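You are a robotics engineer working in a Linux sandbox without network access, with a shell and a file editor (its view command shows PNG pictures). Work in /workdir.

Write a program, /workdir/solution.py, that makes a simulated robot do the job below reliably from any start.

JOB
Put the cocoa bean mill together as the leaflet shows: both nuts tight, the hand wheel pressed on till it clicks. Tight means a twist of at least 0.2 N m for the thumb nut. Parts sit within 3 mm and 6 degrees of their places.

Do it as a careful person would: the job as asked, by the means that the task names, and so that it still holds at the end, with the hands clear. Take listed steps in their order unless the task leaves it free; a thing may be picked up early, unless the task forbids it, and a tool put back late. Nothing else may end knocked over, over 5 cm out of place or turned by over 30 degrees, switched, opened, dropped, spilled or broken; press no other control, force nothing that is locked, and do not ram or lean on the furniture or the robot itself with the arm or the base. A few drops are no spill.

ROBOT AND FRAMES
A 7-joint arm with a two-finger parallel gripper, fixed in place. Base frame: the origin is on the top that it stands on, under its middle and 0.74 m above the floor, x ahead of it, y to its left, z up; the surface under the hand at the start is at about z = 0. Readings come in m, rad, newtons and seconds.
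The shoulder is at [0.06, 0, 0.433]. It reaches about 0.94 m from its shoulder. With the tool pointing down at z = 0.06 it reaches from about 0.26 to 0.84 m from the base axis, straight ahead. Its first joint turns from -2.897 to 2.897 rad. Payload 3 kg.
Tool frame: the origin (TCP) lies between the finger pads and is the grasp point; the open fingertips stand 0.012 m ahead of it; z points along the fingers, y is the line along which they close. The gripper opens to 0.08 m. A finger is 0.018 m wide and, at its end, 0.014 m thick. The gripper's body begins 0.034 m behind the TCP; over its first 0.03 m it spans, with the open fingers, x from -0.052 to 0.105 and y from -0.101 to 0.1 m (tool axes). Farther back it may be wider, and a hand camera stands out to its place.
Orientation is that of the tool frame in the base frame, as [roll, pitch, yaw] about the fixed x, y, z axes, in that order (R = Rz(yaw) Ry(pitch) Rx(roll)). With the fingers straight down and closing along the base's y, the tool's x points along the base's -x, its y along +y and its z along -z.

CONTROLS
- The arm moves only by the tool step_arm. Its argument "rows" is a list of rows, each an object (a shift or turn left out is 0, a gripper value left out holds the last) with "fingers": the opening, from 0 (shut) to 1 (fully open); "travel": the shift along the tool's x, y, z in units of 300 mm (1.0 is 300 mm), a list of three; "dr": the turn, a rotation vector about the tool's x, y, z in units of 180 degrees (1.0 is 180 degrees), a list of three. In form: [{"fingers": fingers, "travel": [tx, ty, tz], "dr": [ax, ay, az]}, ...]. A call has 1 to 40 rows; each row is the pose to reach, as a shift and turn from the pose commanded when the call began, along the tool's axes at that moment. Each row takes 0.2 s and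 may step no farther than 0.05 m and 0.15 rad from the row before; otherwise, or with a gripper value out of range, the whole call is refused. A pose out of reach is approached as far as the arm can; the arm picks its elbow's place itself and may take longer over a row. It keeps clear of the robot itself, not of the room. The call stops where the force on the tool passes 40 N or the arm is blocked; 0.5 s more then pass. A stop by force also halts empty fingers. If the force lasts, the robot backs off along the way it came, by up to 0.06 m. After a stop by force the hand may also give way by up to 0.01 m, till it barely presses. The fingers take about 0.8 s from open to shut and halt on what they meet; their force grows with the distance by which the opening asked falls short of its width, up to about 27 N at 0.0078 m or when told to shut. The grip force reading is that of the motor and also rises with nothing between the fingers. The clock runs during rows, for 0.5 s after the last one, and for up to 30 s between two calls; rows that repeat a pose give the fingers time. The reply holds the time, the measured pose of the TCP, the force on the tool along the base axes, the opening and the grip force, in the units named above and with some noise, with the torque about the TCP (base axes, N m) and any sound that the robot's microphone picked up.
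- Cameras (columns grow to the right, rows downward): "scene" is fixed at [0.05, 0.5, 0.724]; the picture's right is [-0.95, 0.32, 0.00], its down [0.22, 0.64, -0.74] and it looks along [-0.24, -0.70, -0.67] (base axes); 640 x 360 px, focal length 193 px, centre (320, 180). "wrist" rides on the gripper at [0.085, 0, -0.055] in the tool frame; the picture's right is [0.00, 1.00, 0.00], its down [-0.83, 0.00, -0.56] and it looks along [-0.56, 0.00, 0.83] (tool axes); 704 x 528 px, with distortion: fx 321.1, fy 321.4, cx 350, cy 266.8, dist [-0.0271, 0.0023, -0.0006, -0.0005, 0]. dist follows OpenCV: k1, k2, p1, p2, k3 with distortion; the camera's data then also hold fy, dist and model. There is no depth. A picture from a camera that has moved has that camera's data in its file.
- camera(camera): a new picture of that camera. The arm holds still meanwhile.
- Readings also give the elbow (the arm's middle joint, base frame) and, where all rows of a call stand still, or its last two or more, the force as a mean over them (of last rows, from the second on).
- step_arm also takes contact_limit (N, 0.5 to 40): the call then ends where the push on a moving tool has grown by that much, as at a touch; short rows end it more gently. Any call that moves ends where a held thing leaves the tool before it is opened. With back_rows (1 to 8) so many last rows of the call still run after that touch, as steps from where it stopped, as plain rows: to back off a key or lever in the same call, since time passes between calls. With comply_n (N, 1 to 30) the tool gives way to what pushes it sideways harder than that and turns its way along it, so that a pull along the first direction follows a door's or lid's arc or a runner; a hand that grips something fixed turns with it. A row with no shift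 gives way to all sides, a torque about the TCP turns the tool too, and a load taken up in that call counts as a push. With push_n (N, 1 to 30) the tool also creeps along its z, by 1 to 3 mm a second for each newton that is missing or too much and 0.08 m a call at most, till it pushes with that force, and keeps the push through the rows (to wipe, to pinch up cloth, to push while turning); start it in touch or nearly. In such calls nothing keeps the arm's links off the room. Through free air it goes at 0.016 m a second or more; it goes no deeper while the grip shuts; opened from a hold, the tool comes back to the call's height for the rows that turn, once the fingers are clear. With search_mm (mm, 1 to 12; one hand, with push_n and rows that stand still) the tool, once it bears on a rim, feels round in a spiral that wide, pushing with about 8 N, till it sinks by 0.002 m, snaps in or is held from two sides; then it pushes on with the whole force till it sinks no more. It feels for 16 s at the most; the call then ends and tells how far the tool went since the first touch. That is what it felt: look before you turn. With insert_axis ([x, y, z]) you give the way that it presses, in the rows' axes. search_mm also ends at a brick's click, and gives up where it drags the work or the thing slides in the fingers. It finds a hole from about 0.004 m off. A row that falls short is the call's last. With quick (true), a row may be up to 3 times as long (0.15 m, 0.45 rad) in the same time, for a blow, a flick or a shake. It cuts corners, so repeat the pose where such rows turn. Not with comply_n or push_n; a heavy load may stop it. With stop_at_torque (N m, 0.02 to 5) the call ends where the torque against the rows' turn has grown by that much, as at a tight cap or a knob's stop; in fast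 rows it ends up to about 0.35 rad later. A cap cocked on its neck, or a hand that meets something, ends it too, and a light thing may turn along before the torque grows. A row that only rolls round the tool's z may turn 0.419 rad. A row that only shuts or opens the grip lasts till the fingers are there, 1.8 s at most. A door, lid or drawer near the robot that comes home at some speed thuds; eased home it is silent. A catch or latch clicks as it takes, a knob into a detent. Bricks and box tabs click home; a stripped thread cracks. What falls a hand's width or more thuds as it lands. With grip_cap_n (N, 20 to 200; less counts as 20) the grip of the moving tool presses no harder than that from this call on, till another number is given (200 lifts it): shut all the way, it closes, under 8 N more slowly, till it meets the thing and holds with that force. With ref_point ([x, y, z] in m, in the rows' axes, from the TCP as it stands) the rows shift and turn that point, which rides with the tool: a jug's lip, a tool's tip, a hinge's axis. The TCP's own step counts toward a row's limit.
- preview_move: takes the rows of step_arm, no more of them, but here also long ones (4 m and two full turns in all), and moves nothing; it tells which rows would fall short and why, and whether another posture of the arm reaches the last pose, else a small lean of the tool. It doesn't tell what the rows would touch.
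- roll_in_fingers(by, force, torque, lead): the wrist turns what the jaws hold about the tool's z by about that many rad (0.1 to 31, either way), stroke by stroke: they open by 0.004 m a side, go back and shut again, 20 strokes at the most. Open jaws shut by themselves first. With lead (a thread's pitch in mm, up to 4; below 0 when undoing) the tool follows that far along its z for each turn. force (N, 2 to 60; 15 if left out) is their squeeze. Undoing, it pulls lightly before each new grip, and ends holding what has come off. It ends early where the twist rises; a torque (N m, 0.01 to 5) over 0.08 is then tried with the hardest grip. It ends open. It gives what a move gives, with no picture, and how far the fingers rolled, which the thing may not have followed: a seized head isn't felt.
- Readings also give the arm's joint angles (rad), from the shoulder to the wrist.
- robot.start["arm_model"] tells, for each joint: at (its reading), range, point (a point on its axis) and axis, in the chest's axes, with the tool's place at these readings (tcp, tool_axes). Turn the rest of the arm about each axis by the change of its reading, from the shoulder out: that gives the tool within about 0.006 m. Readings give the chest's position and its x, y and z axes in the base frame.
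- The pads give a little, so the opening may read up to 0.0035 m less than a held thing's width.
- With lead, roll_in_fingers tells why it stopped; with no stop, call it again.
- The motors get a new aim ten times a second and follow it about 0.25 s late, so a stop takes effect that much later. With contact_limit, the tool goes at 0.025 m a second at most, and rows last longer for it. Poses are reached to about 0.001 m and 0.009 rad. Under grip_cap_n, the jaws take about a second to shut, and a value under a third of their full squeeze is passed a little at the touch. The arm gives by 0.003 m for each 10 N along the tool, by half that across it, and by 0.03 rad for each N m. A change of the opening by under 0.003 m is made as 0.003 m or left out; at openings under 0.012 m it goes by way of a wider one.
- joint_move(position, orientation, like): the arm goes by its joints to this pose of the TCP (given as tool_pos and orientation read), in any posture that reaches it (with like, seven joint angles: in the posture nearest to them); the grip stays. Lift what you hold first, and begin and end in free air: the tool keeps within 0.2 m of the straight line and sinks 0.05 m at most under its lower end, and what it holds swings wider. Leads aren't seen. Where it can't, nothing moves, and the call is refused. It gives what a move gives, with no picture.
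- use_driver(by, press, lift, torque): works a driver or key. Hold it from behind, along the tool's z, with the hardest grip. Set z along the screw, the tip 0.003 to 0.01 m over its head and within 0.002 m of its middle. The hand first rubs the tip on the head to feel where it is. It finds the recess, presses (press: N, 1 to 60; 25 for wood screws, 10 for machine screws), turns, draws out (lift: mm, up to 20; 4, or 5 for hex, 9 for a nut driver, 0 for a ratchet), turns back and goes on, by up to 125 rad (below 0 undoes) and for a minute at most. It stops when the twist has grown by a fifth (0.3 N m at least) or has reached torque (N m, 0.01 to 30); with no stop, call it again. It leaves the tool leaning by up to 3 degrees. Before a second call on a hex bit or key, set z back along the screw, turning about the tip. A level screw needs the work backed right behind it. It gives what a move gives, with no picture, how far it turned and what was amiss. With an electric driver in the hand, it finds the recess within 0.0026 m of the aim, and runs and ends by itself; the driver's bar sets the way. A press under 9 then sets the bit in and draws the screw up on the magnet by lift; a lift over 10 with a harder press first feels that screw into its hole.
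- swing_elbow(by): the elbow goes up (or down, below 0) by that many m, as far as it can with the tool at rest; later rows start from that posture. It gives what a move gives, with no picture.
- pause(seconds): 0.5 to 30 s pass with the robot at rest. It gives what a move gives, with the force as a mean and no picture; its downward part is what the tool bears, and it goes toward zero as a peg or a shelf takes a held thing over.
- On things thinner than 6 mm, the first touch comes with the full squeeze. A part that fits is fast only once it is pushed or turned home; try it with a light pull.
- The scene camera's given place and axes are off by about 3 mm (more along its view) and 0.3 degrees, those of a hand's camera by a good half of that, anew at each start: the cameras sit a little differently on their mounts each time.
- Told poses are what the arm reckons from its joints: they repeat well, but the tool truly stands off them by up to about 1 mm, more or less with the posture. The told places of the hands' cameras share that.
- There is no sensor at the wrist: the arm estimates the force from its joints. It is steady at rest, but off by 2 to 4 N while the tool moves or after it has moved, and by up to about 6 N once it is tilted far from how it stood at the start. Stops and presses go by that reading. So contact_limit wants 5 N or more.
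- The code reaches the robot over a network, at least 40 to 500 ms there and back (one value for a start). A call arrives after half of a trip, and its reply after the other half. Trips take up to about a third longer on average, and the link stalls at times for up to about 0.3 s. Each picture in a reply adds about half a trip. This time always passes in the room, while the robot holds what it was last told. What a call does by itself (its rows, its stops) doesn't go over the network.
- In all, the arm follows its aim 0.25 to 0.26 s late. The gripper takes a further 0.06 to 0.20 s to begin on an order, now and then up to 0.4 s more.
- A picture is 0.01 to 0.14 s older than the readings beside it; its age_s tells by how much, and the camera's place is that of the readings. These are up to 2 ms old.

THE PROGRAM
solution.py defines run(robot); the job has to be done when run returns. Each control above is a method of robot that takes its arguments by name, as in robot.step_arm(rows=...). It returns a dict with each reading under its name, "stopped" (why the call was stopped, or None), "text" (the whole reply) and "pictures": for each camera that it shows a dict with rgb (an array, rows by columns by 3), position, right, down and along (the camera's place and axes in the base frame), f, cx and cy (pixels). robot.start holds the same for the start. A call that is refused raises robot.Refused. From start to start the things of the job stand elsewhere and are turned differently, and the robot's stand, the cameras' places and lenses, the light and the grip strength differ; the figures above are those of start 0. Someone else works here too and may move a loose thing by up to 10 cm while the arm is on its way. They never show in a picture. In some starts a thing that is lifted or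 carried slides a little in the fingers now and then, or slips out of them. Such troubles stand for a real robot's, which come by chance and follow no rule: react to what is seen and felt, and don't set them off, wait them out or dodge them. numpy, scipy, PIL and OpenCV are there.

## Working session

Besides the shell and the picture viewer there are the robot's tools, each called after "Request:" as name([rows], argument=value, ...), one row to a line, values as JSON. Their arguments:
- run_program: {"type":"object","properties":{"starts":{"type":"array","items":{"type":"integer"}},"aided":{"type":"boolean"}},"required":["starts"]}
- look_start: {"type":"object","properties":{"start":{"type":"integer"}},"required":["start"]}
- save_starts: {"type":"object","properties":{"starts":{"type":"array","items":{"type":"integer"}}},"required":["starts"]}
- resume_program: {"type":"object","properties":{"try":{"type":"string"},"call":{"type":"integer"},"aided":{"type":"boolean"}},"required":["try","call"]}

Start 0 reads:
clock: 0.0
tool_pos: [0.4538, 0.1715, 0.3494]
orientation: [-3.142, 0.0, -3.141]
wrist_force: [0.0, 0.0, 0.0]
moment: [0.0, 0.0, 0.0]
grip_width: 0.0801
grip_force: 0.1
joint angles: [0.382, -0.239, 0.03, 2.566, 0.009, 0.815, 0.403]
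elbow: [0.064, 0.0041, 0.7599]
chest position: [0.0001, -0.0, 0.433]
chest axes: [[1.0, 0.0002, 0.0], [-0.0002, 1.0, 0.0], [0.0, 0.0, 1.0]]
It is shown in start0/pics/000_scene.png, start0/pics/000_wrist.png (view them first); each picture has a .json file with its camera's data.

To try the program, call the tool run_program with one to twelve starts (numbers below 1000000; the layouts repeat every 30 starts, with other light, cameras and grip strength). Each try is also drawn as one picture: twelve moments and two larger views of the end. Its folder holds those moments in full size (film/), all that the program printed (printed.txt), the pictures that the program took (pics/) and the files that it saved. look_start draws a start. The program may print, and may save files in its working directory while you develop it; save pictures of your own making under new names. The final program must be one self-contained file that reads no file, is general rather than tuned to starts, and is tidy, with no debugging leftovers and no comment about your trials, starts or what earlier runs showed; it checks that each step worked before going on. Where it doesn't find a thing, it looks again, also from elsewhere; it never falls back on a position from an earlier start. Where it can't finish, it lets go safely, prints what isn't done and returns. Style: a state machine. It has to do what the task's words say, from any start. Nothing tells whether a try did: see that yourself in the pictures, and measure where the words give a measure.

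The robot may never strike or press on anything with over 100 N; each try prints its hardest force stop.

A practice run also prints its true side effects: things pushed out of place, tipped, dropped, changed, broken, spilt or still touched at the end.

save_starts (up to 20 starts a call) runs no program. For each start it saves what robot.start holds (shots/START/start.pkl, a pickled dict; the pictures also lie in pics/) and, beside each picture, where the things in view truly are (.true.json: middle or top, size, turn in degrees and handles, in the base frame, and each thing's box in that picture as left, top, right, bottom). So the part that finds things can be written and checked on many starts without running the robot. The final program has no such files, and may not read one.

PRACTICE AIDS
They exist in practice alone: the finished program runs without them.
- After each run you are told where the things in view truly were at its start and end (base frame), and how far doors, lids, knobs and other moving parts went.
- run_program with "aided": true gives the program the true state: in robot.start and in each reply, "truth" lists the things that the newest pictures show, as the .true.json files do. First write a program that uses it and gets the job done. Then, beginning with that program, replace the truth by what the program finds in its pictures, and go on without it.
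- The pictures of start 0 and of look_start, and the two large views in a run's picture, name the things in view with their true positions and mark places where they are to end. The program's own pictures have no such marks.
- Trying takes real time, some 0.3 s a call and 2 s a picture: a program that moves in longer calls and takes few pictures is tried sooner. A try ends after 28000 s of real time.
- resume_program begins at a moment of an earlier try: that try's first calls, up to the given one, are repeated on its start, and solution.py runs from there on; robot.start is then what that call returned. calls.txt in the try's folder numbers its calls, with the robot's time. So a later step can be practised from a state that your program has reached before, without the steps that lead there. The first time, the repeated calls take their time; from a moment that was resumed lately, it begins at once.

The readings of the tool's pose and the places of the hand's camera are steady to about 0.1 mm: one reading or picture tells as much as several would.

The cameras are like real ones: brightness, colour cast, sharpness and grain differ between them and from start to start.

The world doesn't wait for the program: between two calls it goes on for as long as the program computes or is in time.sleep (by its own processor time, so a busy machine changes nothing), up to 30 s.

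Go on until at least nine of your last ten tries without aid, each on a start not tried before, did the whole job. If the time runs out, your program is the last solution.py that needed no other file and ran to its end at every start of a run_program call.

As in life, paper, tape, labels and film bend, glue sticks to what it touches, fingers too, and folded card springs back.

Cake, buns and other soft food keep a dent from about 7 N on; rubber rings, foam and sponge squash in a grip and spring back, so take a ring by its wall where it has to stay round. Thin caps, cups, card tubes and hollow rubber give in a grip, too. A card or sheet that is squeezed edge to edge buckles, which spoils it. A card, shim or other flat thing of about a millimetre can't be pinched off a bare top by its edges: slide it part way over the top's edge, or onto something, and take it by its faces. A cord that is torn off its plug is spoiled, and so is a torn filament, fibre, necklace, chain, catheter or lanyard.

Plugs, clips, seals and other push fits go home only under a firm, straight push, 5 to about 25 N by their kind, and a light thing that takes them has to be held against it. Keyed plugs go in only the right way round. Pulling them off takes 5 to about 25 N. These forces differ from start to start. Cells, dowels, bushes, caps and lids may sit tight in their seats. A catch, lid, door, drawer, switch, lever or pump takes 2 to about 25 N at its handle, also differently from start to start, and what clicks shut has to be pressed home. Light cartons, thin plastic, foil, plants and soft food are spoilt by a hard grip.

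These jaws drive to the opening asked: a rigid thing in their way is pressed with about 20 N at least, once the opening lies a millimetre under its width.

```bash
cd /workdir; ls -laR . | head -50; cat start0/pics/*.json; nproc; free -g; python3 -c "import cv2, scipy, numpy; print(cv2.__version__, scipy.__version__, numpy.__version__)"; python3 --version
```

```text
.:
total 16
drwxr-xr-x  4 agent agent 4096 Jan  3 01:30 .
drwxr-xr-x 22 root  root  4096 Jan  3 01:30 ..
drwxr-xr-x  2 agent agent 4096 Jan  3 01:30 pics
drwxr-xr-x  3 agent agent 4096 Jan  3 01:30 start0

./pics:
total 8
drwxr-xr-x 2 agent agent 4096 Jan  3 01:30 .
drwxr-xr-x 4 agent agent 4096 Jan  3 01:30 ..

./start0:
total 12
drwxr-xr-x 3 agent agent 4096 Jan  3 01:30 .
drwxr-xr-x 4 agent agent 4096 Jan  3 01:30 ..
drwxr-xr-x 2 agent agent 4096 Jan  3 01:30 pics

./start0/pics:
total 824
drwxr-xr-x 2 agent agent   4096 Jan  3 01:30 .
drwxr-xr-x 3 agent agent   4096 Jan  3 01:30 ..
-rw-r--r-- 1 agent agent    191 Jan  1  1970 000_scene.json
-rw-r--r-- 1 agent agent 351762 Jan  1  1970 000_scene.png
-rw-r--r-- 1 agent agent    275 Jan  1  1970 000_wrist.json
-rw-r--r-- 1 agent agent 471774 Jan  1  1970 000_wrist.png
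{"position": [0.05, 0.5, 0.724], "right": [-0.9462, 0.3237, 0.0], "down": [0.2181, 0.6375, -0.739], "along": [-0.2392, -0.6992, -0.6737], "f": 193.0, "cx": 320.0, "cy": 180.0, "age_s": 0.028}{"position": [0.3688, 0.1717, 0.4028], "right": [-0.0006, 1.0, -0.0007], "down": [0.827, 0.0009, 0.5622], "along": [0.5622, -0.0002, -0.827], "f": 321.1, "cx": 350.0, "cy": 266.8, "fy": 321.4, "dist": [-0.0271, 0.0023, -0.0006, -0.0005, 0], "model": "radial", "age_s": 0.045}2
               total        used        free      shared  buff/cache   available
Mem:               3           0           3           0           0           3
Swap:              0           0           0
4.12.0 1.16.1 2.3.5
Python 3.13.15
```

View /workdir/start0/pics/000_scene.png

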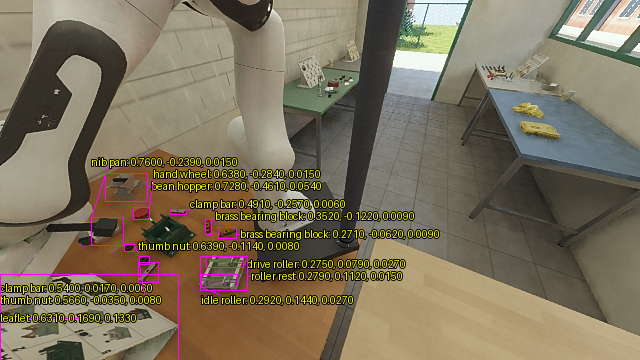

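View /workdir/start0/pics/000_wrist.png

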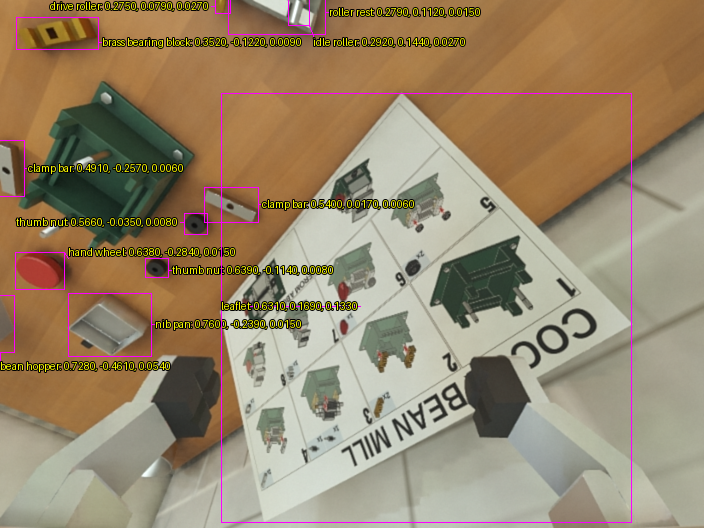

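Request:
save_starts(starts=[0,1,2,3,4,5,6,7,8,9,10,11,12,13,14,15,16,17,18,19])

```text
shots/0: start.pkl, pics/000_scene.true.json, pics/000_wrist.true.json
shots/1: start.pkl, pics/000_scene.true.json, pics/000_wrist.true.json
shots/2: start.pkl, pics/000_scene.true.json, pics/000_wrist.true.json
shots/3: start.pkl, pics/000_scene.true.json, pics/000_wrist.true.json
shots/4: start.pkl, pics/000_scene.true.json, pics/000_wrist.true.json
shots/5: start.pkl, pics/000_scene.true.json, pics/000_wrist.true.json
shots/6: start.pkl, pics/000_scene.true.json, pics/000_wrist.true.json
shots/7: start.pkl, pics/000_scene.true.json, pics/000_wrist.true.json
shots/8: start.pkl, pics/000_scene.true.json, pics/000_wrist.true.json
shots/9: start.pkl, pics/000_scene.true.json, pics/000_wrist.true.json
shots/10: start.pkl, pics/000_scene.true.json, pics/000_wrist.true.json
shots/11: start.pkl, pics/000_scene.true.json, pics/000_wrist.true.json
shots/12: start.pkl, pics/000_scene.true.json, pics/000_wrist.true.json
shots/13: start.pkl, pics/000_scene.true.json, pics/000_wrist.true.json
shots/14: start.pkl, pics/000_scene.true.json, pics/000_wrist.true.json
shots/15: start.pkl, pics/000_scene.true.json, pics/000_wrist.true.json
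shots/16: start.pkl, pics/000_scene.true.json, pics/000_wrist.true.json
shots/17: start.pkl, pics/000_scene.true.json, pics/000_wrist.true.json
shots/18: start.pkl, pics/000_scene.true.json, pics/000_wrist.true.json
shots/19: start.pkl, pics/000_scene.true.json, pics/000_wrist.true.json
```

Request:
look_start(start=1)

```text
clock: 0.0
tool_pos: [0.313, 0.3707, 0.3217]
orientation: [3.14, 0.0, -3.141]
wrist_force: [0.0, 0.0, 0.0]
moment: [0.0, 0.0, 0.0]
grip_width: 0.08
grip_force: 0.1
joint angles: [0.942, -0.129, 0.03, 2.532, 0.007, 0.738, 0.967]
elbow: [0.082, 0.034, 0.7571]
chest position: [-0.0002, -0.0001, 0.4329]
chest axes: [[1.0, 0.0004, 0.0], [-0.0004, 1.0, 0.0], [0.0, 0.0, 1.0]]
pictures: runs/002_start1/pics/000_scene.png, runs/002_start1/pics/000_wrist.png
```

```bash
cd /workdir; ls shots/0 shots/0/pics; cat shots/0/pics/000_scene.true.json; echo; cat shots/0/pics/000_wrist.true.json; echo; python3 -c "
import pickle
d=pickle.load(open('shots/0/start.pkl','rb'))
for k,v in d.items():
    if k=='pictures':
        for c,p in v.items(): print(c,{a:(b if a!='rgb' else b.shape) for a,b in p.items()})
    else: print(k,v)
"
```

```text
shots/0:
pics
start.pkl

shots/0/pics:
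000_scene.json
000_scene.png
000_scene.true.json
000_wrist.json
000_wrist.png
000_wrist.true.json
{"time_s": 0.0, "things": [{"name": "brass bearing block", "centre": [0.352, -0.122, 0.009], "size": [0.016, 0.066, 0.018], "yaw": -173.0, "tilt": 0, "foot_top_z": [0.0, 0.018], "box": [205, 219, 211, 234]}, {"name": "clamp bar", "centre": [0.54, 0.017, 0.006], "size": [0.016, 0.066, 0.012], "yaw": 151.0, "tilt": 0, "foot_top_z": [0.0, 0.012], "box": [138, 262, 158, 282]}, {"name": "brass bearing block", "centre": [0.271, -0.062, 0.009], "size": [0.016, 0.066, 0.018], "yaw": 96.0, "tilt": 0, "foot_top_z": [0.0, 0.018], "box": [218, 227, 236, 238]}, {"name": "clamp bar", "centre": [0.491, -0.257, 0.006], "size": [0.016, 0.066, 0.012], "yaw": -115.0, "tilt": 0, "foot_top_z": [0.0, 0.012], "box": [170, 209, 186, 214]}, {"name": "drive roller", "centre": [0.275, 0.079, 0.027], "size": [0.036, 0.036, 0.138], "yaw": -113.0, "tilt": 90, "foot_top_z": [0.006, 0.048], "box": [206, 256, 243, 267]}, {"name": "idle roller", "centre": [0.292, 0.144, 0.027], "size": [0.036, 0.036, 0.12], "yaw": -113.0, "tilt": 90, "foot_top_z": [0.006, 0.048], "box": [201, 274, 237, 287]}, {"name": "bean hopper", "centre": [0.728, -0.461, 0.054], "size": [0.084, 0.103, 0.108], "yaw": 165.0, "tilt": 0, "foot_top_z": [0.0, 0.108], "box": [105, 173, 147, 201]}, {"name": "nib pan", "centre": [0.76, -0.239, 0.015], "size": [0.083, 0.118, 0.03], "yaw": 35.0, "tilt": 0, "foot_top_z": [0.0, 0.03], "box": [91, 217, 123, 245]}, {"name": "thumb nut", "centre": [0.639, -0.114, 0.008], "size": [0.027, 0.027, 0.015], "yaw": 38.0, "tilt": 0, "foot_top_z": [0.0, 0.015], "box": [124, 244, 134, 251]}, {"name": "thumb nut", "centre": [0.566, -0.035, 0.008], "size": [0.027, 0.027, 0.015], "yaw": -17.0, "tilt": 0, "foot_top_z":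 [0.0, 0.015], "box": [139, 256, 149, 264]}, {"name": "hand wheel", "centre": [0.638, -0.284, 0.015], "size": [0.058, 0.058, 0.029], "yaw": 40.0, "tilt": 0, "foot_top_z": [0.0, 0.029], "box": [133, 207, 149, 219]}, {"name": "leaflet", "centre": [0.631, 0.169, 0.133], "size": [0.42, 0.193, 0.265], "yaw": -40.0, "tilt": 0, "foot_top_z": [0.0, 0.265], "box": [0, 274, 178, 360]}, {"name": "roller rest", "centre": [0.279, 0.112, 0.015], "size": [0.124, 0.1, 0.03], "yaw": -23.0, "tilt": 0, "foot_top_z": [0.0, 0.03], "box": [200, 256, 247, 290]}]}
{"time_s": 0.0, "things": [{"name": "brass bearing block", "centre": [0.352, -0.122, 0.009], "size": [0.016, 0.066, 0.018], "yaw": -173.0, "tilt": 0, "foot_top_z": [0.0, 0.018], "box": [16, 17, 98, 49]}, {"name": "clamp bar", "centre": [0.54, 0.017, 0.006], "size": [0.016, 0.066, 0.012], "yaw": 151.0, "tilt": 0, "foot_top_z": [0.0, 0.012], "box": [204, 187, 258, 222]}, {"name": "brass bearing block", "centre": [0.271, -0.062, 0.009], "size": [0.016, 0.066, 0.018], "yaw": 96.0, "tilt": 0, "foot_top_z": [0.0, 0.018]}, {"name": "clamp bar", "centre": [0.491, -0.257, 0.006], "size": [0.016, 0.066, 0.012], "yaw": -115.0, "tilt": 0, "foot_top_z": [0.0, 0.012], "box": [-5, 140, 24, 196]}, {"name": "drive roller", "centre": [0.275, 0.079, 0.027], "size": [0.036, 0.036, 0.138], "yaw": -113.0, "tilt": 90, "foot_top_z": [0.006, 0.048], "box": [215, -9, 230, 13]}, {"name": "idle roller", "centre": [0.292, 0.144, 0.027], "size": [0.036, 0.036, 0.12], "yaw": -113.0, "tilt": 90, "foot_top_z": [0.006, 0.048], "box": [288, -10, 309, 25]}, {"name": "bean hopper", "centre": [0.728, -0.461, 0.054], "size": [0.084, 0.103, 0.108], "yaw": 165.0, "tilt": 0, "foot_top_z": [0.0, 0.108], "box": [-16, 295, 14, 352]}, {"name": "nib pan", "centre": [0.76, -0.239,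 0.015], "size": [0.083, 0.118, 0.03], "yaw": 35.0, "tilt": 0, "foot_top_z": [0.0, 0.03], "box": [68, 293, 151, 356]}, {"name": "thumb nut", "centre": [0.639, -0.114, 0.008], "size": [0.027, 0.027, 0.015], "yaw": 38.0, "tilt": 0, "foot_top_z": [0.0, 0.015], "box": [145, 258, 168, 277]}, {"name": "thumb nut", "centre": [0.566, -0.035, 0.008], "size": [0.027, 0.027, 0.015], "yaw": -17.0, "tilt": 0, "foot_top_z": [0.0, 0.015], "box": [184, 213, 207, 234]}, {"name": "hand wheel", "centre": [0.638, -0.284, 0.015], "size": [0.058, 0.058, 0.029], "yaw": 40.0, "tilt": 0, "foot_top_z": [0.0, 0.029], "box": [15, 252, 64, 289]}, {"name": "leaflet", "centre": [0.631, 0.169, 0.133], "size": [0.42, 0.193, 0.265], "yaw": -40.0, "tilt": 0, "foot_top_z": [0.0, 0.265], "box": [221, 93, 631, 522]}, {"name": "roller rest", "centre": [0.279, 0.112, 0.015], "size": [0.124, 0.1, 0.03], "yaw": -23.0, "tilt": 0, "foot_top_z": [0.0, 0.03], "box": [228, -10, 325, 34]}]}
stopped None
text clock: 0.0
tool_pos: [0.4538, 0.1715, 0.3494]
orientation: [-3.142, 0.0, -3.141]
wrist_force: [0.0, 0.0, 0.0]
moment: [0.0, 0.0, 0.0]
grip_width: 0.0801
grip_force: 0.1
joint angles: [0.382, -0.239, 0.03, 2.566, 0.009, 0.815, 0.403]
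elbow: [0.064, 0.0041, 0.7599]
chest position: [0.0001, -0.0, 0.433]
chest axes: [[1.0, 0.0002, 0.0], [-0.0002, 1.0, 0.0], [0.0, 0.0, 1.0]]
clock 0.0
tool_pos [0.4538, 0.1715, 0.3494]
orientation [-3.142, 0.0, -3.141]
wrist_force [0.0, 0.0, 0.0]
moment [0.0, 0.0, 0.0]
grip_width 0.0801
grip_force 0.1
joint angles [0.382, -0.239, 0.03, 2.566, 0.009, 0.815, 0.403]
elbow [0.064, 0.0041, 0.7599]
chest position [0.0001, -0.0, 0.433]
chest axes [[1.0, 0.0002, 0.0], [-0.0002, 1.0, 0.0], [0.0, 0.0, 1.0]]
scene {'position': array([0.05 , 0.5  , 0.724]), 'right': array([-0.9462,  0.3237,  0.    ]), 'down': array([ 0.2181,  0.6375, -0.739 ]), 'along': array([-0.2392, -0.6992, -0.6737]), 'f': 193.0, 'cx': 320.0, 'cy': 180.0, 'age_s': 0.028, 'rgb': (360, 640, 3)}
wrist {'position': array([0.3688, 0.1717, 0.4028]), 'right': array([-6.e-04,  1.e+00, -7.e-04]), 'down': array([0.827 , 0.0009, 0.5622]), 'along': array([ 5.622e-01, -2.000e-04, -8.270e-01]), 'f': 321.1, 'cx': 350.0, 'cy': 266.8, 'fy': 321.4, 'dist': array([-0.0271,  0.0023, -0.0006, -0.0005,  0.    ]), 'model': 'radial', 'age_s': 0.045, 'rgb': (528, 704, 3)}
arm_model {'at': [0.38223, -0.23894, 0.02897, 2.56476, 0.00942, 0.81542, 0.40369], 'range': [[-2.86234, 2.86234], [-1.72788, 1.72788], [-2.86234, 2.86234], [0.10472, 3.03687], [-2.86234, 2.86234], [-0.57596, 3.12414], [-3.64774, 2.07694]], 'point': [[0.06, 0.0, 0.0], [0.06, 0.0, 0.0], [-0.0094, -0.0279, 0.3071], [0.0641, 0.0042, 0.3266], [0.3729, 0.137, 0.1235], [0.3729, 0.137, 0.1235], [0.4538, 0.1716, 0.0165]], 'axis': [[0.0, 0.0, 1.0], [-0.373, 0.9278, 0.0], [-0.2196, -0.0883, 0.9716], [-0.3989, 0.917, -0.0068], [0.6696, 0.2861, -0.6854], [-0.393, 0.9196, 0.0], [0.0003, 0.0001, -1.0]], 'slides': [False, False, False, False, False, False, False], 'tcp': [0.4539, 0.1716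, -0.0835], 'tool_axes': [[-1.0, -0.0001, -0.0003], [-0.0001, 1.0, 0.0001], [0.0003, 0.0001, -1.0]]}
```

View /workdir/runs/002_start1/pics/000_wrist.png

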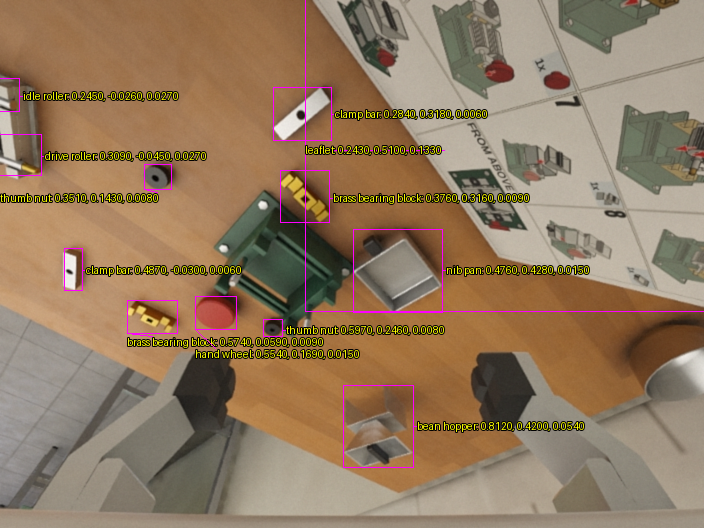

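View /workdir/runs/002_start1/pics/000_scene.png

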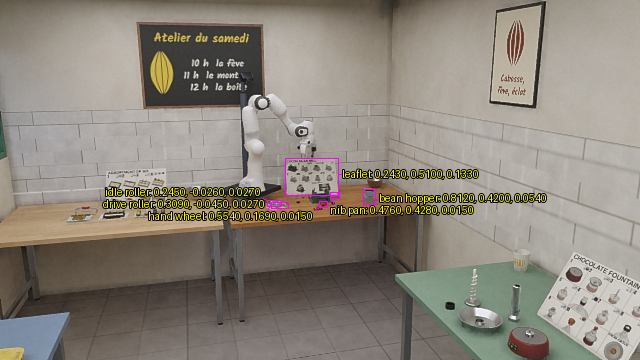

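Request:
save_starts(starts=[20,21,22,23,24,25,26,27,28,29])

```text
shots/20: start.pkl, pics/000_scene.true.json, pics/000_wrist.true.json
shots/21: start.pkl, pics/000_scene.true.json, pics/000_wrist.true.json
shots/22: start.pkl, pics/000_scene.true.json, pics/000_wrist.true.json
shots/23: start.pkl, pics/000_scene.true.json, pics/000_wrist.true.json
shots/24: start.pkl, pics/000_scene.true.json, pics/000_wrist.true.json
shots/25: start.pkl, pics/000_scene.true.json, pics/000_wrist.true.json
shots/26: start.pkl, pics/000_scene.true.json, pics/000_wrist.true.json
shots/27: start.pkl, pics/000_scene.true.json, pics/000_wrist.true.json
shots/28: start.pkl, pics/000_scene.true.json, pics/000_wrist.true.json
shots/29: start.pkl, pics/000_scene.true.json, pics/000_wrist.true.json
```

```bash
cd /workdir; mkdir -p dev tmp; cat > dev/survey.py <<'E'
import pickle, json, numpy as np, cv2
ims=[];sc=[]
for s in range(20):
    d=pickle.load(open(f'shots/{s}/start.pkl','rb'))
    T={}
    th=json.load(open(f'shots/{s}/pics/000_scene.true.json'))['things']
    tw=json.load(open(f'shots/{s}/pics/000_wrist.true.json'))['things']
    p=d['pictures']
    print(s,d['tool_pos'],d['orientation'],'scene',p['scene']['position'],p['scene']['f'],p['scene']['rgb'].shape,'wrist',p['wrist']['f'],p['wrist']['rgb'].shape, len(th),len(tw))
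    ims.append(cv2.resize(p['wrist']['rgb'],(470,352)))
    sc.append(cv2.resize(p['scene']['rgb'],(480,270)))
    if s<20:
        for t in (th if len(th)>=len(tw) else tw): print('     ',t['name'],t['centre'],t['size'],t['yaw'],t['tilt'])
def mont(ims,n): 
    return np.vstack([np.hstack(ims[i:i+n]) for i in range(0,len(ims),n)])
cv2.imwrite('tmp/w.png',mont(ims,4)[...,::-1]);cv2.imwrite('tmp/s.png',mont(sc,4)[...,::-1])
E
python3 dev/survey.py
```

```text
0 [0.4538, 0.1715, 0.3494] [-3.142, 0.0, -3.141] scene [0.05  0.5   0.724] 193.0 (360, 640, 3) wrist 321.1 (528, 704, 3) 13 13
      brass bearing block [0.352, -0.122, 0.009] [0.016, 0.066, 0.018] -173.0 0
      clamp bar [0.54, 0.017, 0.006] [0.016, 0.066, 0.012] 151.0 0
      brass bearing block [0.271, -0.062, 0.009] [0.016, 0.066, 0.018] 96.0 0
      clamp bar [0.491, -0.257, 0.006] [0.016, 0.066, 0.012] -115.0 0
      drive roller [0.275, 0.079, 0.027] [0.036, 0.036, 0.138] -113.0 90
      idle roller [0.292, 0.144, 0.027] [0.036, 0.036, 0.12] -113.0 90
      bean hopper [0.728, -0.461, 0.054] [0.084, 0.103, 0.108] 165.0 0
      nib pan [0.76, -0.239, 0.015] [0.083, 0.118, 0.03] 35.0 0
      thumb nut [0.639, -0.114, 0.008] [0.027, 0.027, 0.015] 38.0 0
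      thumb nut [0.566, -0.035, 0.008] [0.027, 0.027, 0.015] -17.0 0
      hand wheel [0.638, -0.284, 0.015] [0.058, 0.058, 0.029] 40.0 0
      leaflet [0.631, 0.169, 0.133] [0.42, 0.193, 0.265] -40.0 0
      roller rest [0.279, 0.112, 0.015] [0.124, 0.1, 0.03] -23.0 0
1 [0.313, 0.3707, 0.3217] [3.14, 0.0, -3.141] scene [ 2.3152 -2.9155  1.0094] 494.5 (360, 640, 3) wrist 321.1 (528, 704, 3) 12 12
      brass bearing block [0.574, 0.059, 0.009] [0.016, 0.066, 0.018] -38.0 0
      clamp bar [0.487, -0.03, 0.006] [0.016, 0.066, 0.012] 63.0 0
      brass bearing block [0.376, 0.316, 0.009] [0.016, 0.066, 0.018] -49.0 0
      clamp bar [0.284, 0.318, 0.006] [0.016, 0.066, 0.012] -144.0 0
      drive roller [0.309, -0.045, 0.027] [0.036, 0.036, 0.138] -24.0 90
      idle roller [0.245, -0.026, 0.027] [0.036, 0.036, 0.12] -24.0 90
      bean hopper [0.812, 0.42, 0.054] [0.084, 0.103, 0.108] 32.0 0
      nib pan [0.476, 0.428, 0.015] [0.083, 0.118, 0.03] -52.0 0
      thumb nut [0.351, 0.143, 0.008] [0.027, 0.027, 0.015] 47.0 0
      thumb nut [0.597, 0.246, 0.008] [0.027, 0.027, 0.015] -32.0 0
      hand wheel [0.554, 0.169, 0.015] [0.058, 0.058, 0.029] -14.0 0
      leaflet [0.243, 0.51, 0.133] [0.42, 0.193, 0.265] 41.0 0
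2 [0.4611, -0.0737, 0.3511] [3.142, 0.0, -3.141] scene [ 0.0913 -1.5201  1.0878] 494.5 (360, 640, 3) wrist 321.1 (528, 704, 3) 11 11
      brass bearing block [0.468, 0.097, 0.009] [0.016, 0.066, 0.018] 88.0 0
      clamp bar [0.527, 0.039, 0.006] [0.016, 0.066, 0.012] -72.0 0
      brass bearing block [0.292, -0.106, 0.009] [0.016, 0.066, 0.018] 93.0 0
      clamp bar [0.187, 0.172, 0.006] [0.016, 0.066, 0.012] -12.0 0
      drive roller [0.262, 0.055, 0.027] [0.036, 0.036, 0.138] -54.0 90
      idle roller [0.216, 0.103, 0.027] [0.036, 0.036, 0.12] -54.0 90
      bean hopper [0.715, 0.477, 0.054] [0.084, 0.103, 0.108] 74.0 0
      nib pan [0.555, 0.322, 0.015] [0.083, 0.118, 0.03] -101.0 0
      thumb nut [0.671, 0.206, 0.008] [0.027, 0.027, 0.015] 141.0 0
      hand wheel [0.525, 0.172, 0.015] [0.058, 0.058, 0.029] 12.0 0
      roller rest [0.236, 0.075, 0.015] [0.124, 0.1, 0.03] 36.0 0
3 [0.4668, 0.2154, 0.2906] [3.141, 0.0, -3.141] scene [-0.373  -3.2189  1.1228] 494.5 (360, 640, 3) wrist 321.1 (528, 704, 3) 11 11
      brass bearing block [0.51, 0.41, 0.009] [0.016, 0.066, 0.018] -79.0 0
      brass bearing block [0.475, 0.064, 0.009] [0.016, 0.066, 0.018] -8.0 0
      drive roller [0.245, 0.256, 0.027] [0.036, 0.036, 0.138] -97.0 90
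      idle roller [0.243, 0.323, 0.027] [0.036, 0.036, 0.12] -97.0 90
      bean hopper [0.841, 0.388, 0.054] [0.084, 0.103, 0.108] -150.0 0
      nib pan [0.387, 0.403, 0.015] [0.083, 0.118, 0.03] 98.0 0
      thumb nut [0.682, 0.357, 0.008] [0.027, 0.027, 0.015] 85.0 0
      thumb nut [0.53, 0.125, 0.008] [0.027, 0.027, 0.015] 18.0 0
      hand wheel [0.643, 0.241, 0.015] [0.058, 0.058, 0.029] 138.0 0
      roller rest [0.239, 0.289, 0.015] [0.124, 0.1, 0.03] -7.0 0
      leaflet [0.5, 0.583, 0.133] [0.42, 0.193, 0.265] -3.0 0
4 [0.0407, 0.378, 0.3933] [-3.14, 0.0, 3.14] scene [-0.5957  1.9259  0.7847] 494.5 (360, 640, 3) wrist 321.1 (528, 704, 3) 11 11
      brass bearing block [0.437, 0.225, 0.009] [0.016, 0.066, 0.018] 156.0 0
      clamp bar [0.105, 0.552, 0.006] [0.016, 0.066, 0.012] -28.0 0
      brass bearing block [0.259, 0.515, 0.009] [0.016, 0.066, 0.018] 65.0 0
      clamp bar [0.34, 0.545, 0.006] [0.016, 0.066, 0.012] 60.0 0
      drive roller [0.256, 0.706, 0.027] [0.036, 0.036, 0.138] 172.0 90
      idle roller [0.323, 0.706, 0.027] [0.036, 0.036, 0.12] 172.0 90
      bean hopper [0.313, -0.052, 0.054] [0.084, 0.103, 0.108] 65.0 0
      nib pan [0.397, 0.103, 0.015] [0.083, 0.118, 0.03] -59.0 0
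      thumb nut [0.427, 0.389, 0.008] [0.027, 0.027, 0.015] -75.0 0
      thumb nut [0.161, 0.214, 0.008] [0.027, 0.027, 0.015] -30.0 0
      hand wheel [0.238, 0.236, 0.015] [0.058, 0.058, 0.029] -121.0 0
5 [0.1946, 0.4912, 0.3423] [3.142, 0.0, -3.142] scene [-0.3772  1.7458  1.2997] 494.5 (360, 640, 3) wrist 321.1 (528, 704, 3) 12 12
      brass bearing block [0.135, 0.672, 0.009] [0.016, 0.066, 0.018] 39.0 0
      clamp bar [0.153, 0.437, 0.006] [0.016, 0.066, 0.012] -169.0 0
      brass bearing block [0.355, 0.602, 0.009] [0.016, 0.066, 0.018] -7.0 0
      clamp bar [0.225, 0.64, 0.006] [0.016, 0.066, 0.012] -76.0 0
      drive roller [0.233, 0.747, 0.027] [0.036, 0.036, 0.138] -165.0 90
      idle roller [0.295, 0.772, 0.027] [0.036, 0.036, 0.12] -165.0 90
      bean hopper [0.351, 0.367, 0.054] [0.084, 0.103, 0.108] -62.0 0
      nib pan [0.042, 0.391, 0.015] [0.083, 0.118, 0.03] -158.0 0
      thumb nut [0.19, 0.224, 0.008] [0.027, 0.027, 0.015] 156.0 0
      thumb nut [0.175, 0.091, 0.008] [0.027, 0.027, 0.015] -113.0 0
      hand wheel [0.349, 0.11, 0.015] [0.058, 0.058, 0.029] 95.0 0
      roller rest [0.262, 0.764, 0.015] [0.124, 0.1, 0.03] -75.0 0
6 [0.316, 0.3373, 0.3459] [3.14, 0.0, 3.14] scene [ 0.4    -0.4999  0.724 ] 267.5 (360, 640, 3) wrist 321.1 (528, 704, 3) 13 13
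      brass bearing block [0.353, 0.166, 0.009] [0.016, 0.066, 0.018] -73.0 0
      clamp bar [0.256, 0.3, 0.006] [0.016, 0.066, 0.012] 34.0 0
      brass bearing block [0.402, 0.095, 0.009] [0.016, 0.066, 0.018] 46.0 0
      clamp bar [0.319, 0.259, 0.006] [0.016, 0.066, 0.012] -12.0 0
      drive roller [0.134, 0.278, 0.027] [0.036, 0.036, 0.138] -112.0 90
      idle roller [0.151, 0.343, 0.027] [0.036, 0.036, 0.12] -112.0 90
      bean hopper [0.745, 0.367, 0.054] [0.084, 0.103, 0.108] 31.0 0
      nib pan [0.609, 0.095, 0.015] [0.083, 0.118, 0.03] 27.0 0
      thumb nut [0.367, 0.411, 0.008] [0.027, 0.027, 0.015] -166.0 0
      thumb nut [0.4, 0.34, 0.008] [0.027, 0.027, 0.015] 78.0 0
      hand wheel [0.63, 0.24, 0.015] [0.058, 0.058, 0.029] -16.0 0
      leaflet [0.468, 0.559, 0.133] [0.42, 0.193, 0.265] 0.0 0
      roller rest [0.138, 0.311, 0.015] [0.124, 0.1, 0.03] -22.0 0
7 [0.2031, 0.4242, 0.2998] [-3.141, 0.0, 3.138] scene [0.4    0.5    0.7241] 261.1 (360, 640, 3) wrist 321.1 (528, 704, 3) 13 13
      brass bearing block [0.358, 0.124, 0.009] [0.016, 0.066, 0.018] 166.0 0
      clamp bar [0.368, 0.443, 0.006] [0.016, 0.066, 0.012] -74.0 0
      brass bearing block [0.345, 0.212, 0.009] [0.016, 0.066, 0.018] 87.0 0
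      clamp bar [0.348, 0.352, 0.006] [0.016, 0.066, 0.012] 25.0 0
      drive roller [0.201, 0.251, 0.027] [0.036, 0.036, 0.138] -124.0 90
      idle roller [0.23, 0.311, 0.027] [0.036, 0.036, 0.12] -124.0 90
      bean hopper [0.697, 0.172, 0.054] [0.084, 0.103, 0.108] -73.0 0
      nib pan [0.572, 0.398, 0.015] [0.083, 0.118, 0.03] 17.0 0
      thumb nut [0.444, 0.129, 0.008] [0.027, 0.027, 0.015] 115.0 0
      thumb nut [0.589, 0.178, 0.008] [0.027, 0.027, 0.015] 15.0 0
      hand wheel [0.736, 0.305, 0.015] [0.058, 0.058, 0.029] 152.0 0
      roller rest [0.212, 0.283, 0.015] [0.124, 0.1, 0.03] -34.0 0
      leaflet [0.504, 0.582, 0.133] [0.42, 0.193, 0.265] 1.0 0
8 [0.4843, -0.0203, 0.3602] [3.142, 0.0, 3.141] scene [0.4   0.5   0.724] 264.7 (360, 640, 3) wrist 321.1 (528, 704, 3) 11 11
      brass bearing block [0.317, 0.178, 0.009] [0.016, 0.066, 0.018] 14.0 0
      clamp bar [0.497, 0.415, 0.006] [0.016, 0.066, 0.012] -153.0 0
      brass bearing block [0.243, 0.292, 0.009] [0.016, 0.066, 0.018] -77.0 0
      clamp bar [0.29, 0.382, 0.006] [0.016, 0.066, 0.012] 120.0 0
      drive roller [0.059, 0.296, 0.027] [0.036, 0.036, 0.138] -121.0 90
      idle roller [0.085, 0.357, 0.027] [0.036, 0.036, 0.12] -121.0 90
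      bean hopper [0.897, 0.235, 0.054] [0.084, 0.103, 0.108] 98.0 0
      nib pan [0.761, 0.442, 0.015] [0.083, 0.118, 0.03] 71.0 0
      thumb nut [0.707, 0.33, 0.008] [0.027, 0.027, 0.015] -70.0 0
      thumb nut [0.271, 0.144, 0.008] [0.027, 0.027, 0.015] 86.0 0
      hand wheel [0.414, 0.147, 0.015] [0.058, 0.058, 0.029] 17.0 0
9 [0.3358, 0.3501, 0.369] [-3.142, 0.0, -3.142] scene [0.6795 2.2551 0.8176] 494.5 (360, 640, 3) wrist 321.1 (528, 704, 3) 11 11
      brass bearing block [0.378, 0.238, 0.009] [0.016, 0.066, 0.018] 169.0 0
      clamp bar [0.584, 0.198, 0.006] [0.016, 0.066, 0.012] -55.0 0
      brass bearing block [0.526, 0.269, 0.009] [0.016, 0.066, 0.018] -155.0 0
      clamp bar [0.55, 0.04, 0.006] [0.016, 0.066, 0.012] -45.0 0
      drive roller [0.62, 0.495, 0.027] [0.036, 0.036, 0.138] 105.0 90
      idle roller [0.645, 0.434, 0.027] [0.036, 0.036, 0.12] 105.0 90
      bean hopper [0.281, -0.227, 0.054] [0.084, 0.103, 0.108] 25.0 0
      nib pan [0.393, -0.092, 0.015] [0.083, 0.118, 0.03] 132.0 0
      thumb nut [0.624, 0.151, 0.008] [0.027, 0.027, 0.015] -106.0 0
      thumb nut [0.369, 0.021, 0.008] [0.027, 0.027, 0.015] -94.0 0
      hand wheel [0.336, 0.313, 0.015] [0.058, 0.058, 0.029] -32.0 0
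10 [0.5091, 0.2326, 0.297] [-3.141, -0.002, -3.141] scene [ 0.22  -0.5    0.724] 224.6 (360, 640, 3) wrist 321.1 (528, 704, 3) 12 12
      brass bearing block [0.337, 0.21, 0.009] [0.016, 0.066, 0.018] 167.0 0
      clamp bar [0.374, 0.114, 0.006] [0.016, 0.066, 0.012] -57.0 0
      brass bearing block [0.489, -0.112, 0.009] [0.016, 0.066, 0.018] 91.0 0
      clamp bar [0.468, 0.121, 0.006] [0.016, 0.066, 0.012] -23.0 0
      drive roller [0.637, 0.204, 0.027] [0.036, 0.036, 0.138] 139.0 90
      idle roller [0.692, 0.168, 0.027] [0.036, 0.036, 0.12] 139.0 90
      bean hopper [0.316, -0.167, 0.054] [0.084, 0.103, 0.108] 127.0 0
      nib pan [0.116, -0.345, 0.015] [0.083, 0.118, 0.03] -75.0 0
      thumb nut [0.042, -0.246, 0.008] [0.027, 0.027, 0.015] 73.0 0
      thumb nut [0.195, -0.028, 0.008] [0.027, 0.027, 0.015] -47.0 0
      hand wheel [0.286, 0.115, 0.015] [0.058, 0.058, 0.029] 127.0 0
      roller rest [0.667, 0.19, 0.015] [0.124, 0.1, 0.03] -131.0 0
11 [0.4382, 0.1435, 0.38] [3.141, 0.0, -3.14] scene [ 0.3255 -1.6377  1.3697] 494.5 (360, 640, 3) wrist 321.1 (528, 704, 3) 12 12
      brass bearing block [0.671, 0.263, 0.009] [0.016, 0.066, 0.018] 129.0 0
      clamp bar [0.152, 0.228, 0.006] [0.016, 0.066, 0.012] -5.0 0
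      brass bearing block [0.271, 0.249, 0.009] [0.016, 0.066, 0.018] -130.0 0
      clamp bar [0.345, 0.327, 0.006] [0.016, 0.066, 0.012] -61.0 0
      drive roller [0.283, -0.003, 0.027] [0.036, 0.036, 0.138] -72.0 90
      idle roller [0.254, 0.058, 0.027] [0.036, 0.036, 0.12] -72.0 90
      bean hopper [0.823, 0.423, 0.054] [0.084, 0.103, 0.108] -108.0 0
      nib pan [0.599, 0.478, 0.015] [0.083, 0.118, 0.03] -84.0 0
      thumb nut [0.449, 0.074, 0.008] [0.027, 0.027, 0.015] 4.0 0
      thumb nut [0.377, 0.199, 0.008] [0.027, 0.027, 0.015] -104.0 0
      hand wheel [0.534, 0.359, 0.015] [0.058, 0.058, 0.029] 108.0 0
      roller rest [0.265, 0.025, 0.015] [0.124, 0.1, 0.03] 18.0 0
12 [0.4215, 0.2397, 0.3893] [3.142, 0.0, -3.142] scene [ 0.1415 -1.4278  1.3107] 494.5 (360, 640, 3) wrist 321.1 (528, 704, 3) 12 12
      brass bearing block [0.355, 0.172, 0.009] [0.016, 0.066, 0.018] 102.0 0
      clamp bar [0.382, 0.344, 0.006] [0.016, 0.066, 0.012] 4.0 0
      brass bearing block [0.33, 0.3, 0.009] [0.016, 0.066, 0.018] -141.0 0
      clamp bar [0.633, 0.205, 0.006] [0.016, 0.066, 0.012] 5.0 0
      drive roller [0.308, -0.021, 0.027] [0.036, 0.036, 0.138] -23.0 90
      idle roller [0.244, -0.003, 0.027] [0.036, 0.036, 0.12] -23.0 90
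      bean hopper [0.718, 0.57, 0.054] [0.084, 0.103, 0.108] -152.0 0
      nib pan [0.528, 0.522, 0.015] [0.083, 0.118, 0.03] 12.0 0
      thumb nut [0.691, 0.139, 0.008] [0.027, 0.027, 0.015] -69.0 0
      thumb nut [0.755, 0.301, 0.008] [0.027, 0.027, 0.015] -37.0 0
      hand wheel [0.679, 0.393, 0.015] [0.058, 0.058, 0.029] 172.0 0
      leaflet [0.202, 0.478, 0.133] [0.42, 0.193, 0.265] 42.0 0
13 [0.2218, 0.4545, 0.3114] [3.141, 0.0, 3.142] scene [-0.9148  1.9235  1.0644] 494.5 (360, 640, 3) wrist 321.1 (528, 704, 3) 13 13
      brass bearing block [0.148, 0.583, 0.009] [0.016, 0.066, 0.018] 86.0 0
      clamp bar [0.375, 0.195, 0.006] [0.016, 0.066, 0.012] -66.0 0
      brass bearing block [0.372, 0.74, 0.009] [0.016, 0.066, 0.018] 179.0 0
      clamp bar [0.072, 0.434, 0.006] [0.016, 0.066, 0.012] -35.0 0
      drive roller [0.325, 0.59, 0.027] [0.036, 0.036, 0.138] -167.0 90
      idle roller [0.387, 0.614, 0.027] [0.036, 0.036, 0.12] -167.0 90
      bean hopper [0.433, 0.026, 0.054] [0.084, 0.103, 0.108] 105.0 0
      nib pan [0.219, 0.043, 0.015] [0.083, 0.118, 0.03] 53.0 0
      thumb nut [0.252, 0.494, 0.008] [0.027, 0.027, 0.015] -16.0 0
      thumb nut [0.154, 0.231, 0.008] [0.027, 0.027, 0.015] -50.0 0
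      hand wheel [0.274, 0.219, 0.015] [0.058, 0.058, 0.029] -101.0 0
      roller rest [0.354, 0.606, 0.015] [0.124, 0.1, 0.03] -77.0 0
      leaflet [0.574, 0.414, 0.133] [0.42, 0.193, 0.265] -88.0 0
14 [0.2569, -0.4076, 0.2976] [3.141, 0.0, 3.14] scene [1.8761 0.3392 0.9239] 494.5 (360, 640, 3) wrist 321.1 (528, 704, 3) 11 11
      brass bearing block [0.806, -0.38, 0.009] [0.016, 0.066, 0.018] 63.0 0
      clamp bar [0.635, -0.167, 0.006] [0.016, 0.066, 0.012] -119.0 0
      brass bearing block [0.781, -0.093, 0.009] [0.016, 0.066, 0.018] -7.0 0
      clamp bar [0.672, -0.337, 0.006] [0.016, 0.066, 0.012] -100.0 0
      drive roller [0.791, -0.22, 0.027] [0.036, 0.036, 0.138] 88.0 90
      idle roller [0.798, -0.287, 0.027] [0.036, 0.036, 0.12] 88.0 90
      bean hopper [0.276, -0.078, 0.054] [0.084, 0.103, 0.108] -72.0 0
      nib pan [0.15, -0.277, 0.015] [0.083, 0.118, 0.03] -162.0 0
      thumb nut [0.496, -0.377, 0.008] [0.027, 0.027, 0.015] -83.0 0
      hand wheel [0.51, -0.082, 0.015] [0.058, 0.058, 0.029] 158.0 0
      leaflet [0.53, -0.574, 0.133] [0.42, 0.193, 0.265] -177.0 0
15 [-0.0625, 0.4906, 0.3531] [3.14, 0.0, -3.141] scene [-0.6793  1.9878  0.6418] 494.5 (360, 640, 3) wrist 321.1 (528, 704, 3) 11 11
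      brass bearing block [0.453, 0.701, 0.009] [0.016, 0.066, 0.018] -176.0 0
      clamp bar [0.34, 0.724, 0.006] [0.016, 0.066, 0.012] 17.0 0
      brass bearing block [0.385, 0.513, 0.009] [0.016, 0.066, 0.018] -32.0 0
      clamp bar [0.425, 0.406, 0.006] [0.016, 0.066, 0.012] 174.0 0
      drive roller [0.149, 0.699, 0.027] [0.036, 0.036, 0.138] 159.0 90
      idle roller [0.213, 0.684, 0.027] [0.036, 0.036, 0.12] 159.0 90
      bean hopper [0.347, 0.052, 0.054] [0.084, 0.103, 0.108] 116.0 0
      nib pan [0.371, 0.255, 0.015] [0.083, 0.118, 0.03] 180.0 0
      thumb nut [0.121, 0.479, 0.008] [0.027, 0.027, 0.015] 117.0 0
      thumb nut [0.062, 0.237, 0.008] [0.027, 0.027, 0.015] -13.0 0
      hand wheel [0.152, 0.318, 0.015] [0.058, 0.058, 0.029] -77.0 0
16 [0.4846, -0.0336, 0.3285] [3.142, 0.002, 3.14] scene [-0.7571 -2.7111  1.1867] 494.5 (360, 640, 3) wrist 321.1 (528, 704, 3) 9 9
      brass bearing block [0.509, 0.42, 0.009] [0.016, 0.066, 0.018] 116.0 0
      clamp bar [0.454, 0.139, 0.006] [0.016, 0.066, 0.012] 95.0 0
      brass bearing block [0.382, 0.078, 0.009] [0.016, 0.066, 0.018] -58.0 0
      drive roller [0.277, 0.3, 0.027] [0.036, 0.036, 0.138] -119.0 90
      idle roller [0.301, 0.362, 0.027] [0.036, 0.036, 0.12] -119.0 90
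      bean hopper [0.624, 0.03, 0.054] [0.084, 0.103, 0.108] -148.0 0
      nib pan [0.878, 0.129, 0.015] [0.083, 0.118, 0.03] -64.0 0
      thumb nut [0.599, 0.18, 0.008] [0.027, 0.027, 0.015] 102.0 0
      hand wheel [0.829, 0.336, 0.015] [0.058, 0.058, 0.029] 69.0 0
17 [0.4829, -0.0469, 0.3317] [-3.142, 0.0, 3.14] scene [-0.5208 -3.1042  1.0373] 494.5 (360, 640, 3) wrist 321.1 (528, 704, 3) 9 9
      brass bearing block [0.666, 0.083, 0.009] [0.016, 0.066, 0.018] 13.0 0
      clamp bar [0.391, -0.046, 0.006] [0.016, 0.066, 0.012] 168.0 0
      clamp bar [0.456, 0.261, 0.006] [0.016, 0.066, 0.012] -24.0 0
      drive roller [0.286, 0.206, 0.027] [0.036, 0.036, 0.138] -93.0 90
      idle roller [0.281, 0.273, 0.027] [0.036, 0.036, 0.12] -93.0 90
      bean hopper [0.923, 0.093, 0.054] [0.084, 0.103, 0.108] -134.0 0
      nib pan [0.77, 0.053, 0.015] [0.083, 0.118, 0.03] -139.0 0
      thumb nut [0.517, 0.02, 0.008] [0.027, 0.027, 0.015] -163.0 0
      hand wheel [0.608, 0.255, 0.015] [0.058, 0.058, 0.029] -150.0 0
18 [0.4555, -0.1656, 0.3713] [3.138, 0.0, 3.136] scene [-1.0115 -2.1306  0.9849] 494.5 (360, 640, 3) wrist 321.1 (528, 704, 3) 12 12
      brass bearing block [0.395, 0.018, 0.009] [0.016, 0.066, 0.018] -167.0 0
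      clamp bar [0.435, -0.237, 0.006] [0.016, 0.066, 0.012] -179.0 0
      brass bearing block [0.332, -0.07, 0.009] [0.016, 0.066, 0.018] 47.0 0
      clamp bar [0.324, 0.052, 0.006] [0.016, 0.066, 0.012] -96.0 0
      drive roller [0.245, -0.21, 0.027] [0.036, 0.036, 0.138] -92.0 90
      idle roller [0.238, -0.144, 0.027] [0.036, 0.036, 0.12] -92.0 90
      bean hopper [0.904, -0.071, 0.054] [0.084, 0.103, 0.108] 180.0 0
      nib pan [0.746, -0.015, 0.015] [0.083, 0.118, 0.03] -62.0 0
      thumb nut [0.593, 0.078, 0.008] [0.027, 0.027, 0.015] -173.0 0
      thumb nut [0.759, -0.199, 0.008] [0.027, 0.027, 0.015] -144.0 0
      hand wheel [0.536, -0.235, 0.015] [0.058, 0.058, 0.029] -110.0 0
      roller rest [0.237, -0.178, 0.015] [0.124, 0.1, 0.03] -2.0 0
19 [0.2611, -0.3229, 0.3949] [-3.14, 0.0, -3.141] scene [-2.5449 -1.7919  1.2004] 494.5 (360, 640, 3) wrist 321.1 (528, 704, 3) 11 11
      brass bearing block [0.323, -0.134, 0.009] [0.016, 0.066, 0.018] 157.0 0
      clamp bar [0.593, -0.262, 0.006] [0.016, 0.066, 0.012] 125.0 0
      brass bearing block [0.447, -0.068, 0.009] [0.016, 0.066, 0.018] -59.0 0
      clamp bar [0.608, -0.122, 0.006] [0.016, 0.066, 0.012] 149.0 0
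      drive roller [0.344, 0.051, 0.027] [0.036, 0.036, 0.138] -130.0 90
      idle roller [0.379, 0.107, 0.027] [0.036, 0.036, 0.12] -130.0 90
      bean hopper [0.854, -0.29, 0.054] [0.084, 0.103, 0.108] -61.0 0
      nib pan [0.654, -0.315, 0.015] [0.083, 0.118, 0.03] -44.0 0
      thumb nut [0.547, -0.401, 0.008] [0.027, 0.027, 0.015] -41.0 0
      thumb nut [0.778, -0.201, 0.008] [0.027, 0.027, 0.015] 111.0 0
      hand wheel [0.434, -0.455, 0.015] [0.058, 0.058, 0.029] 153.0 0
```

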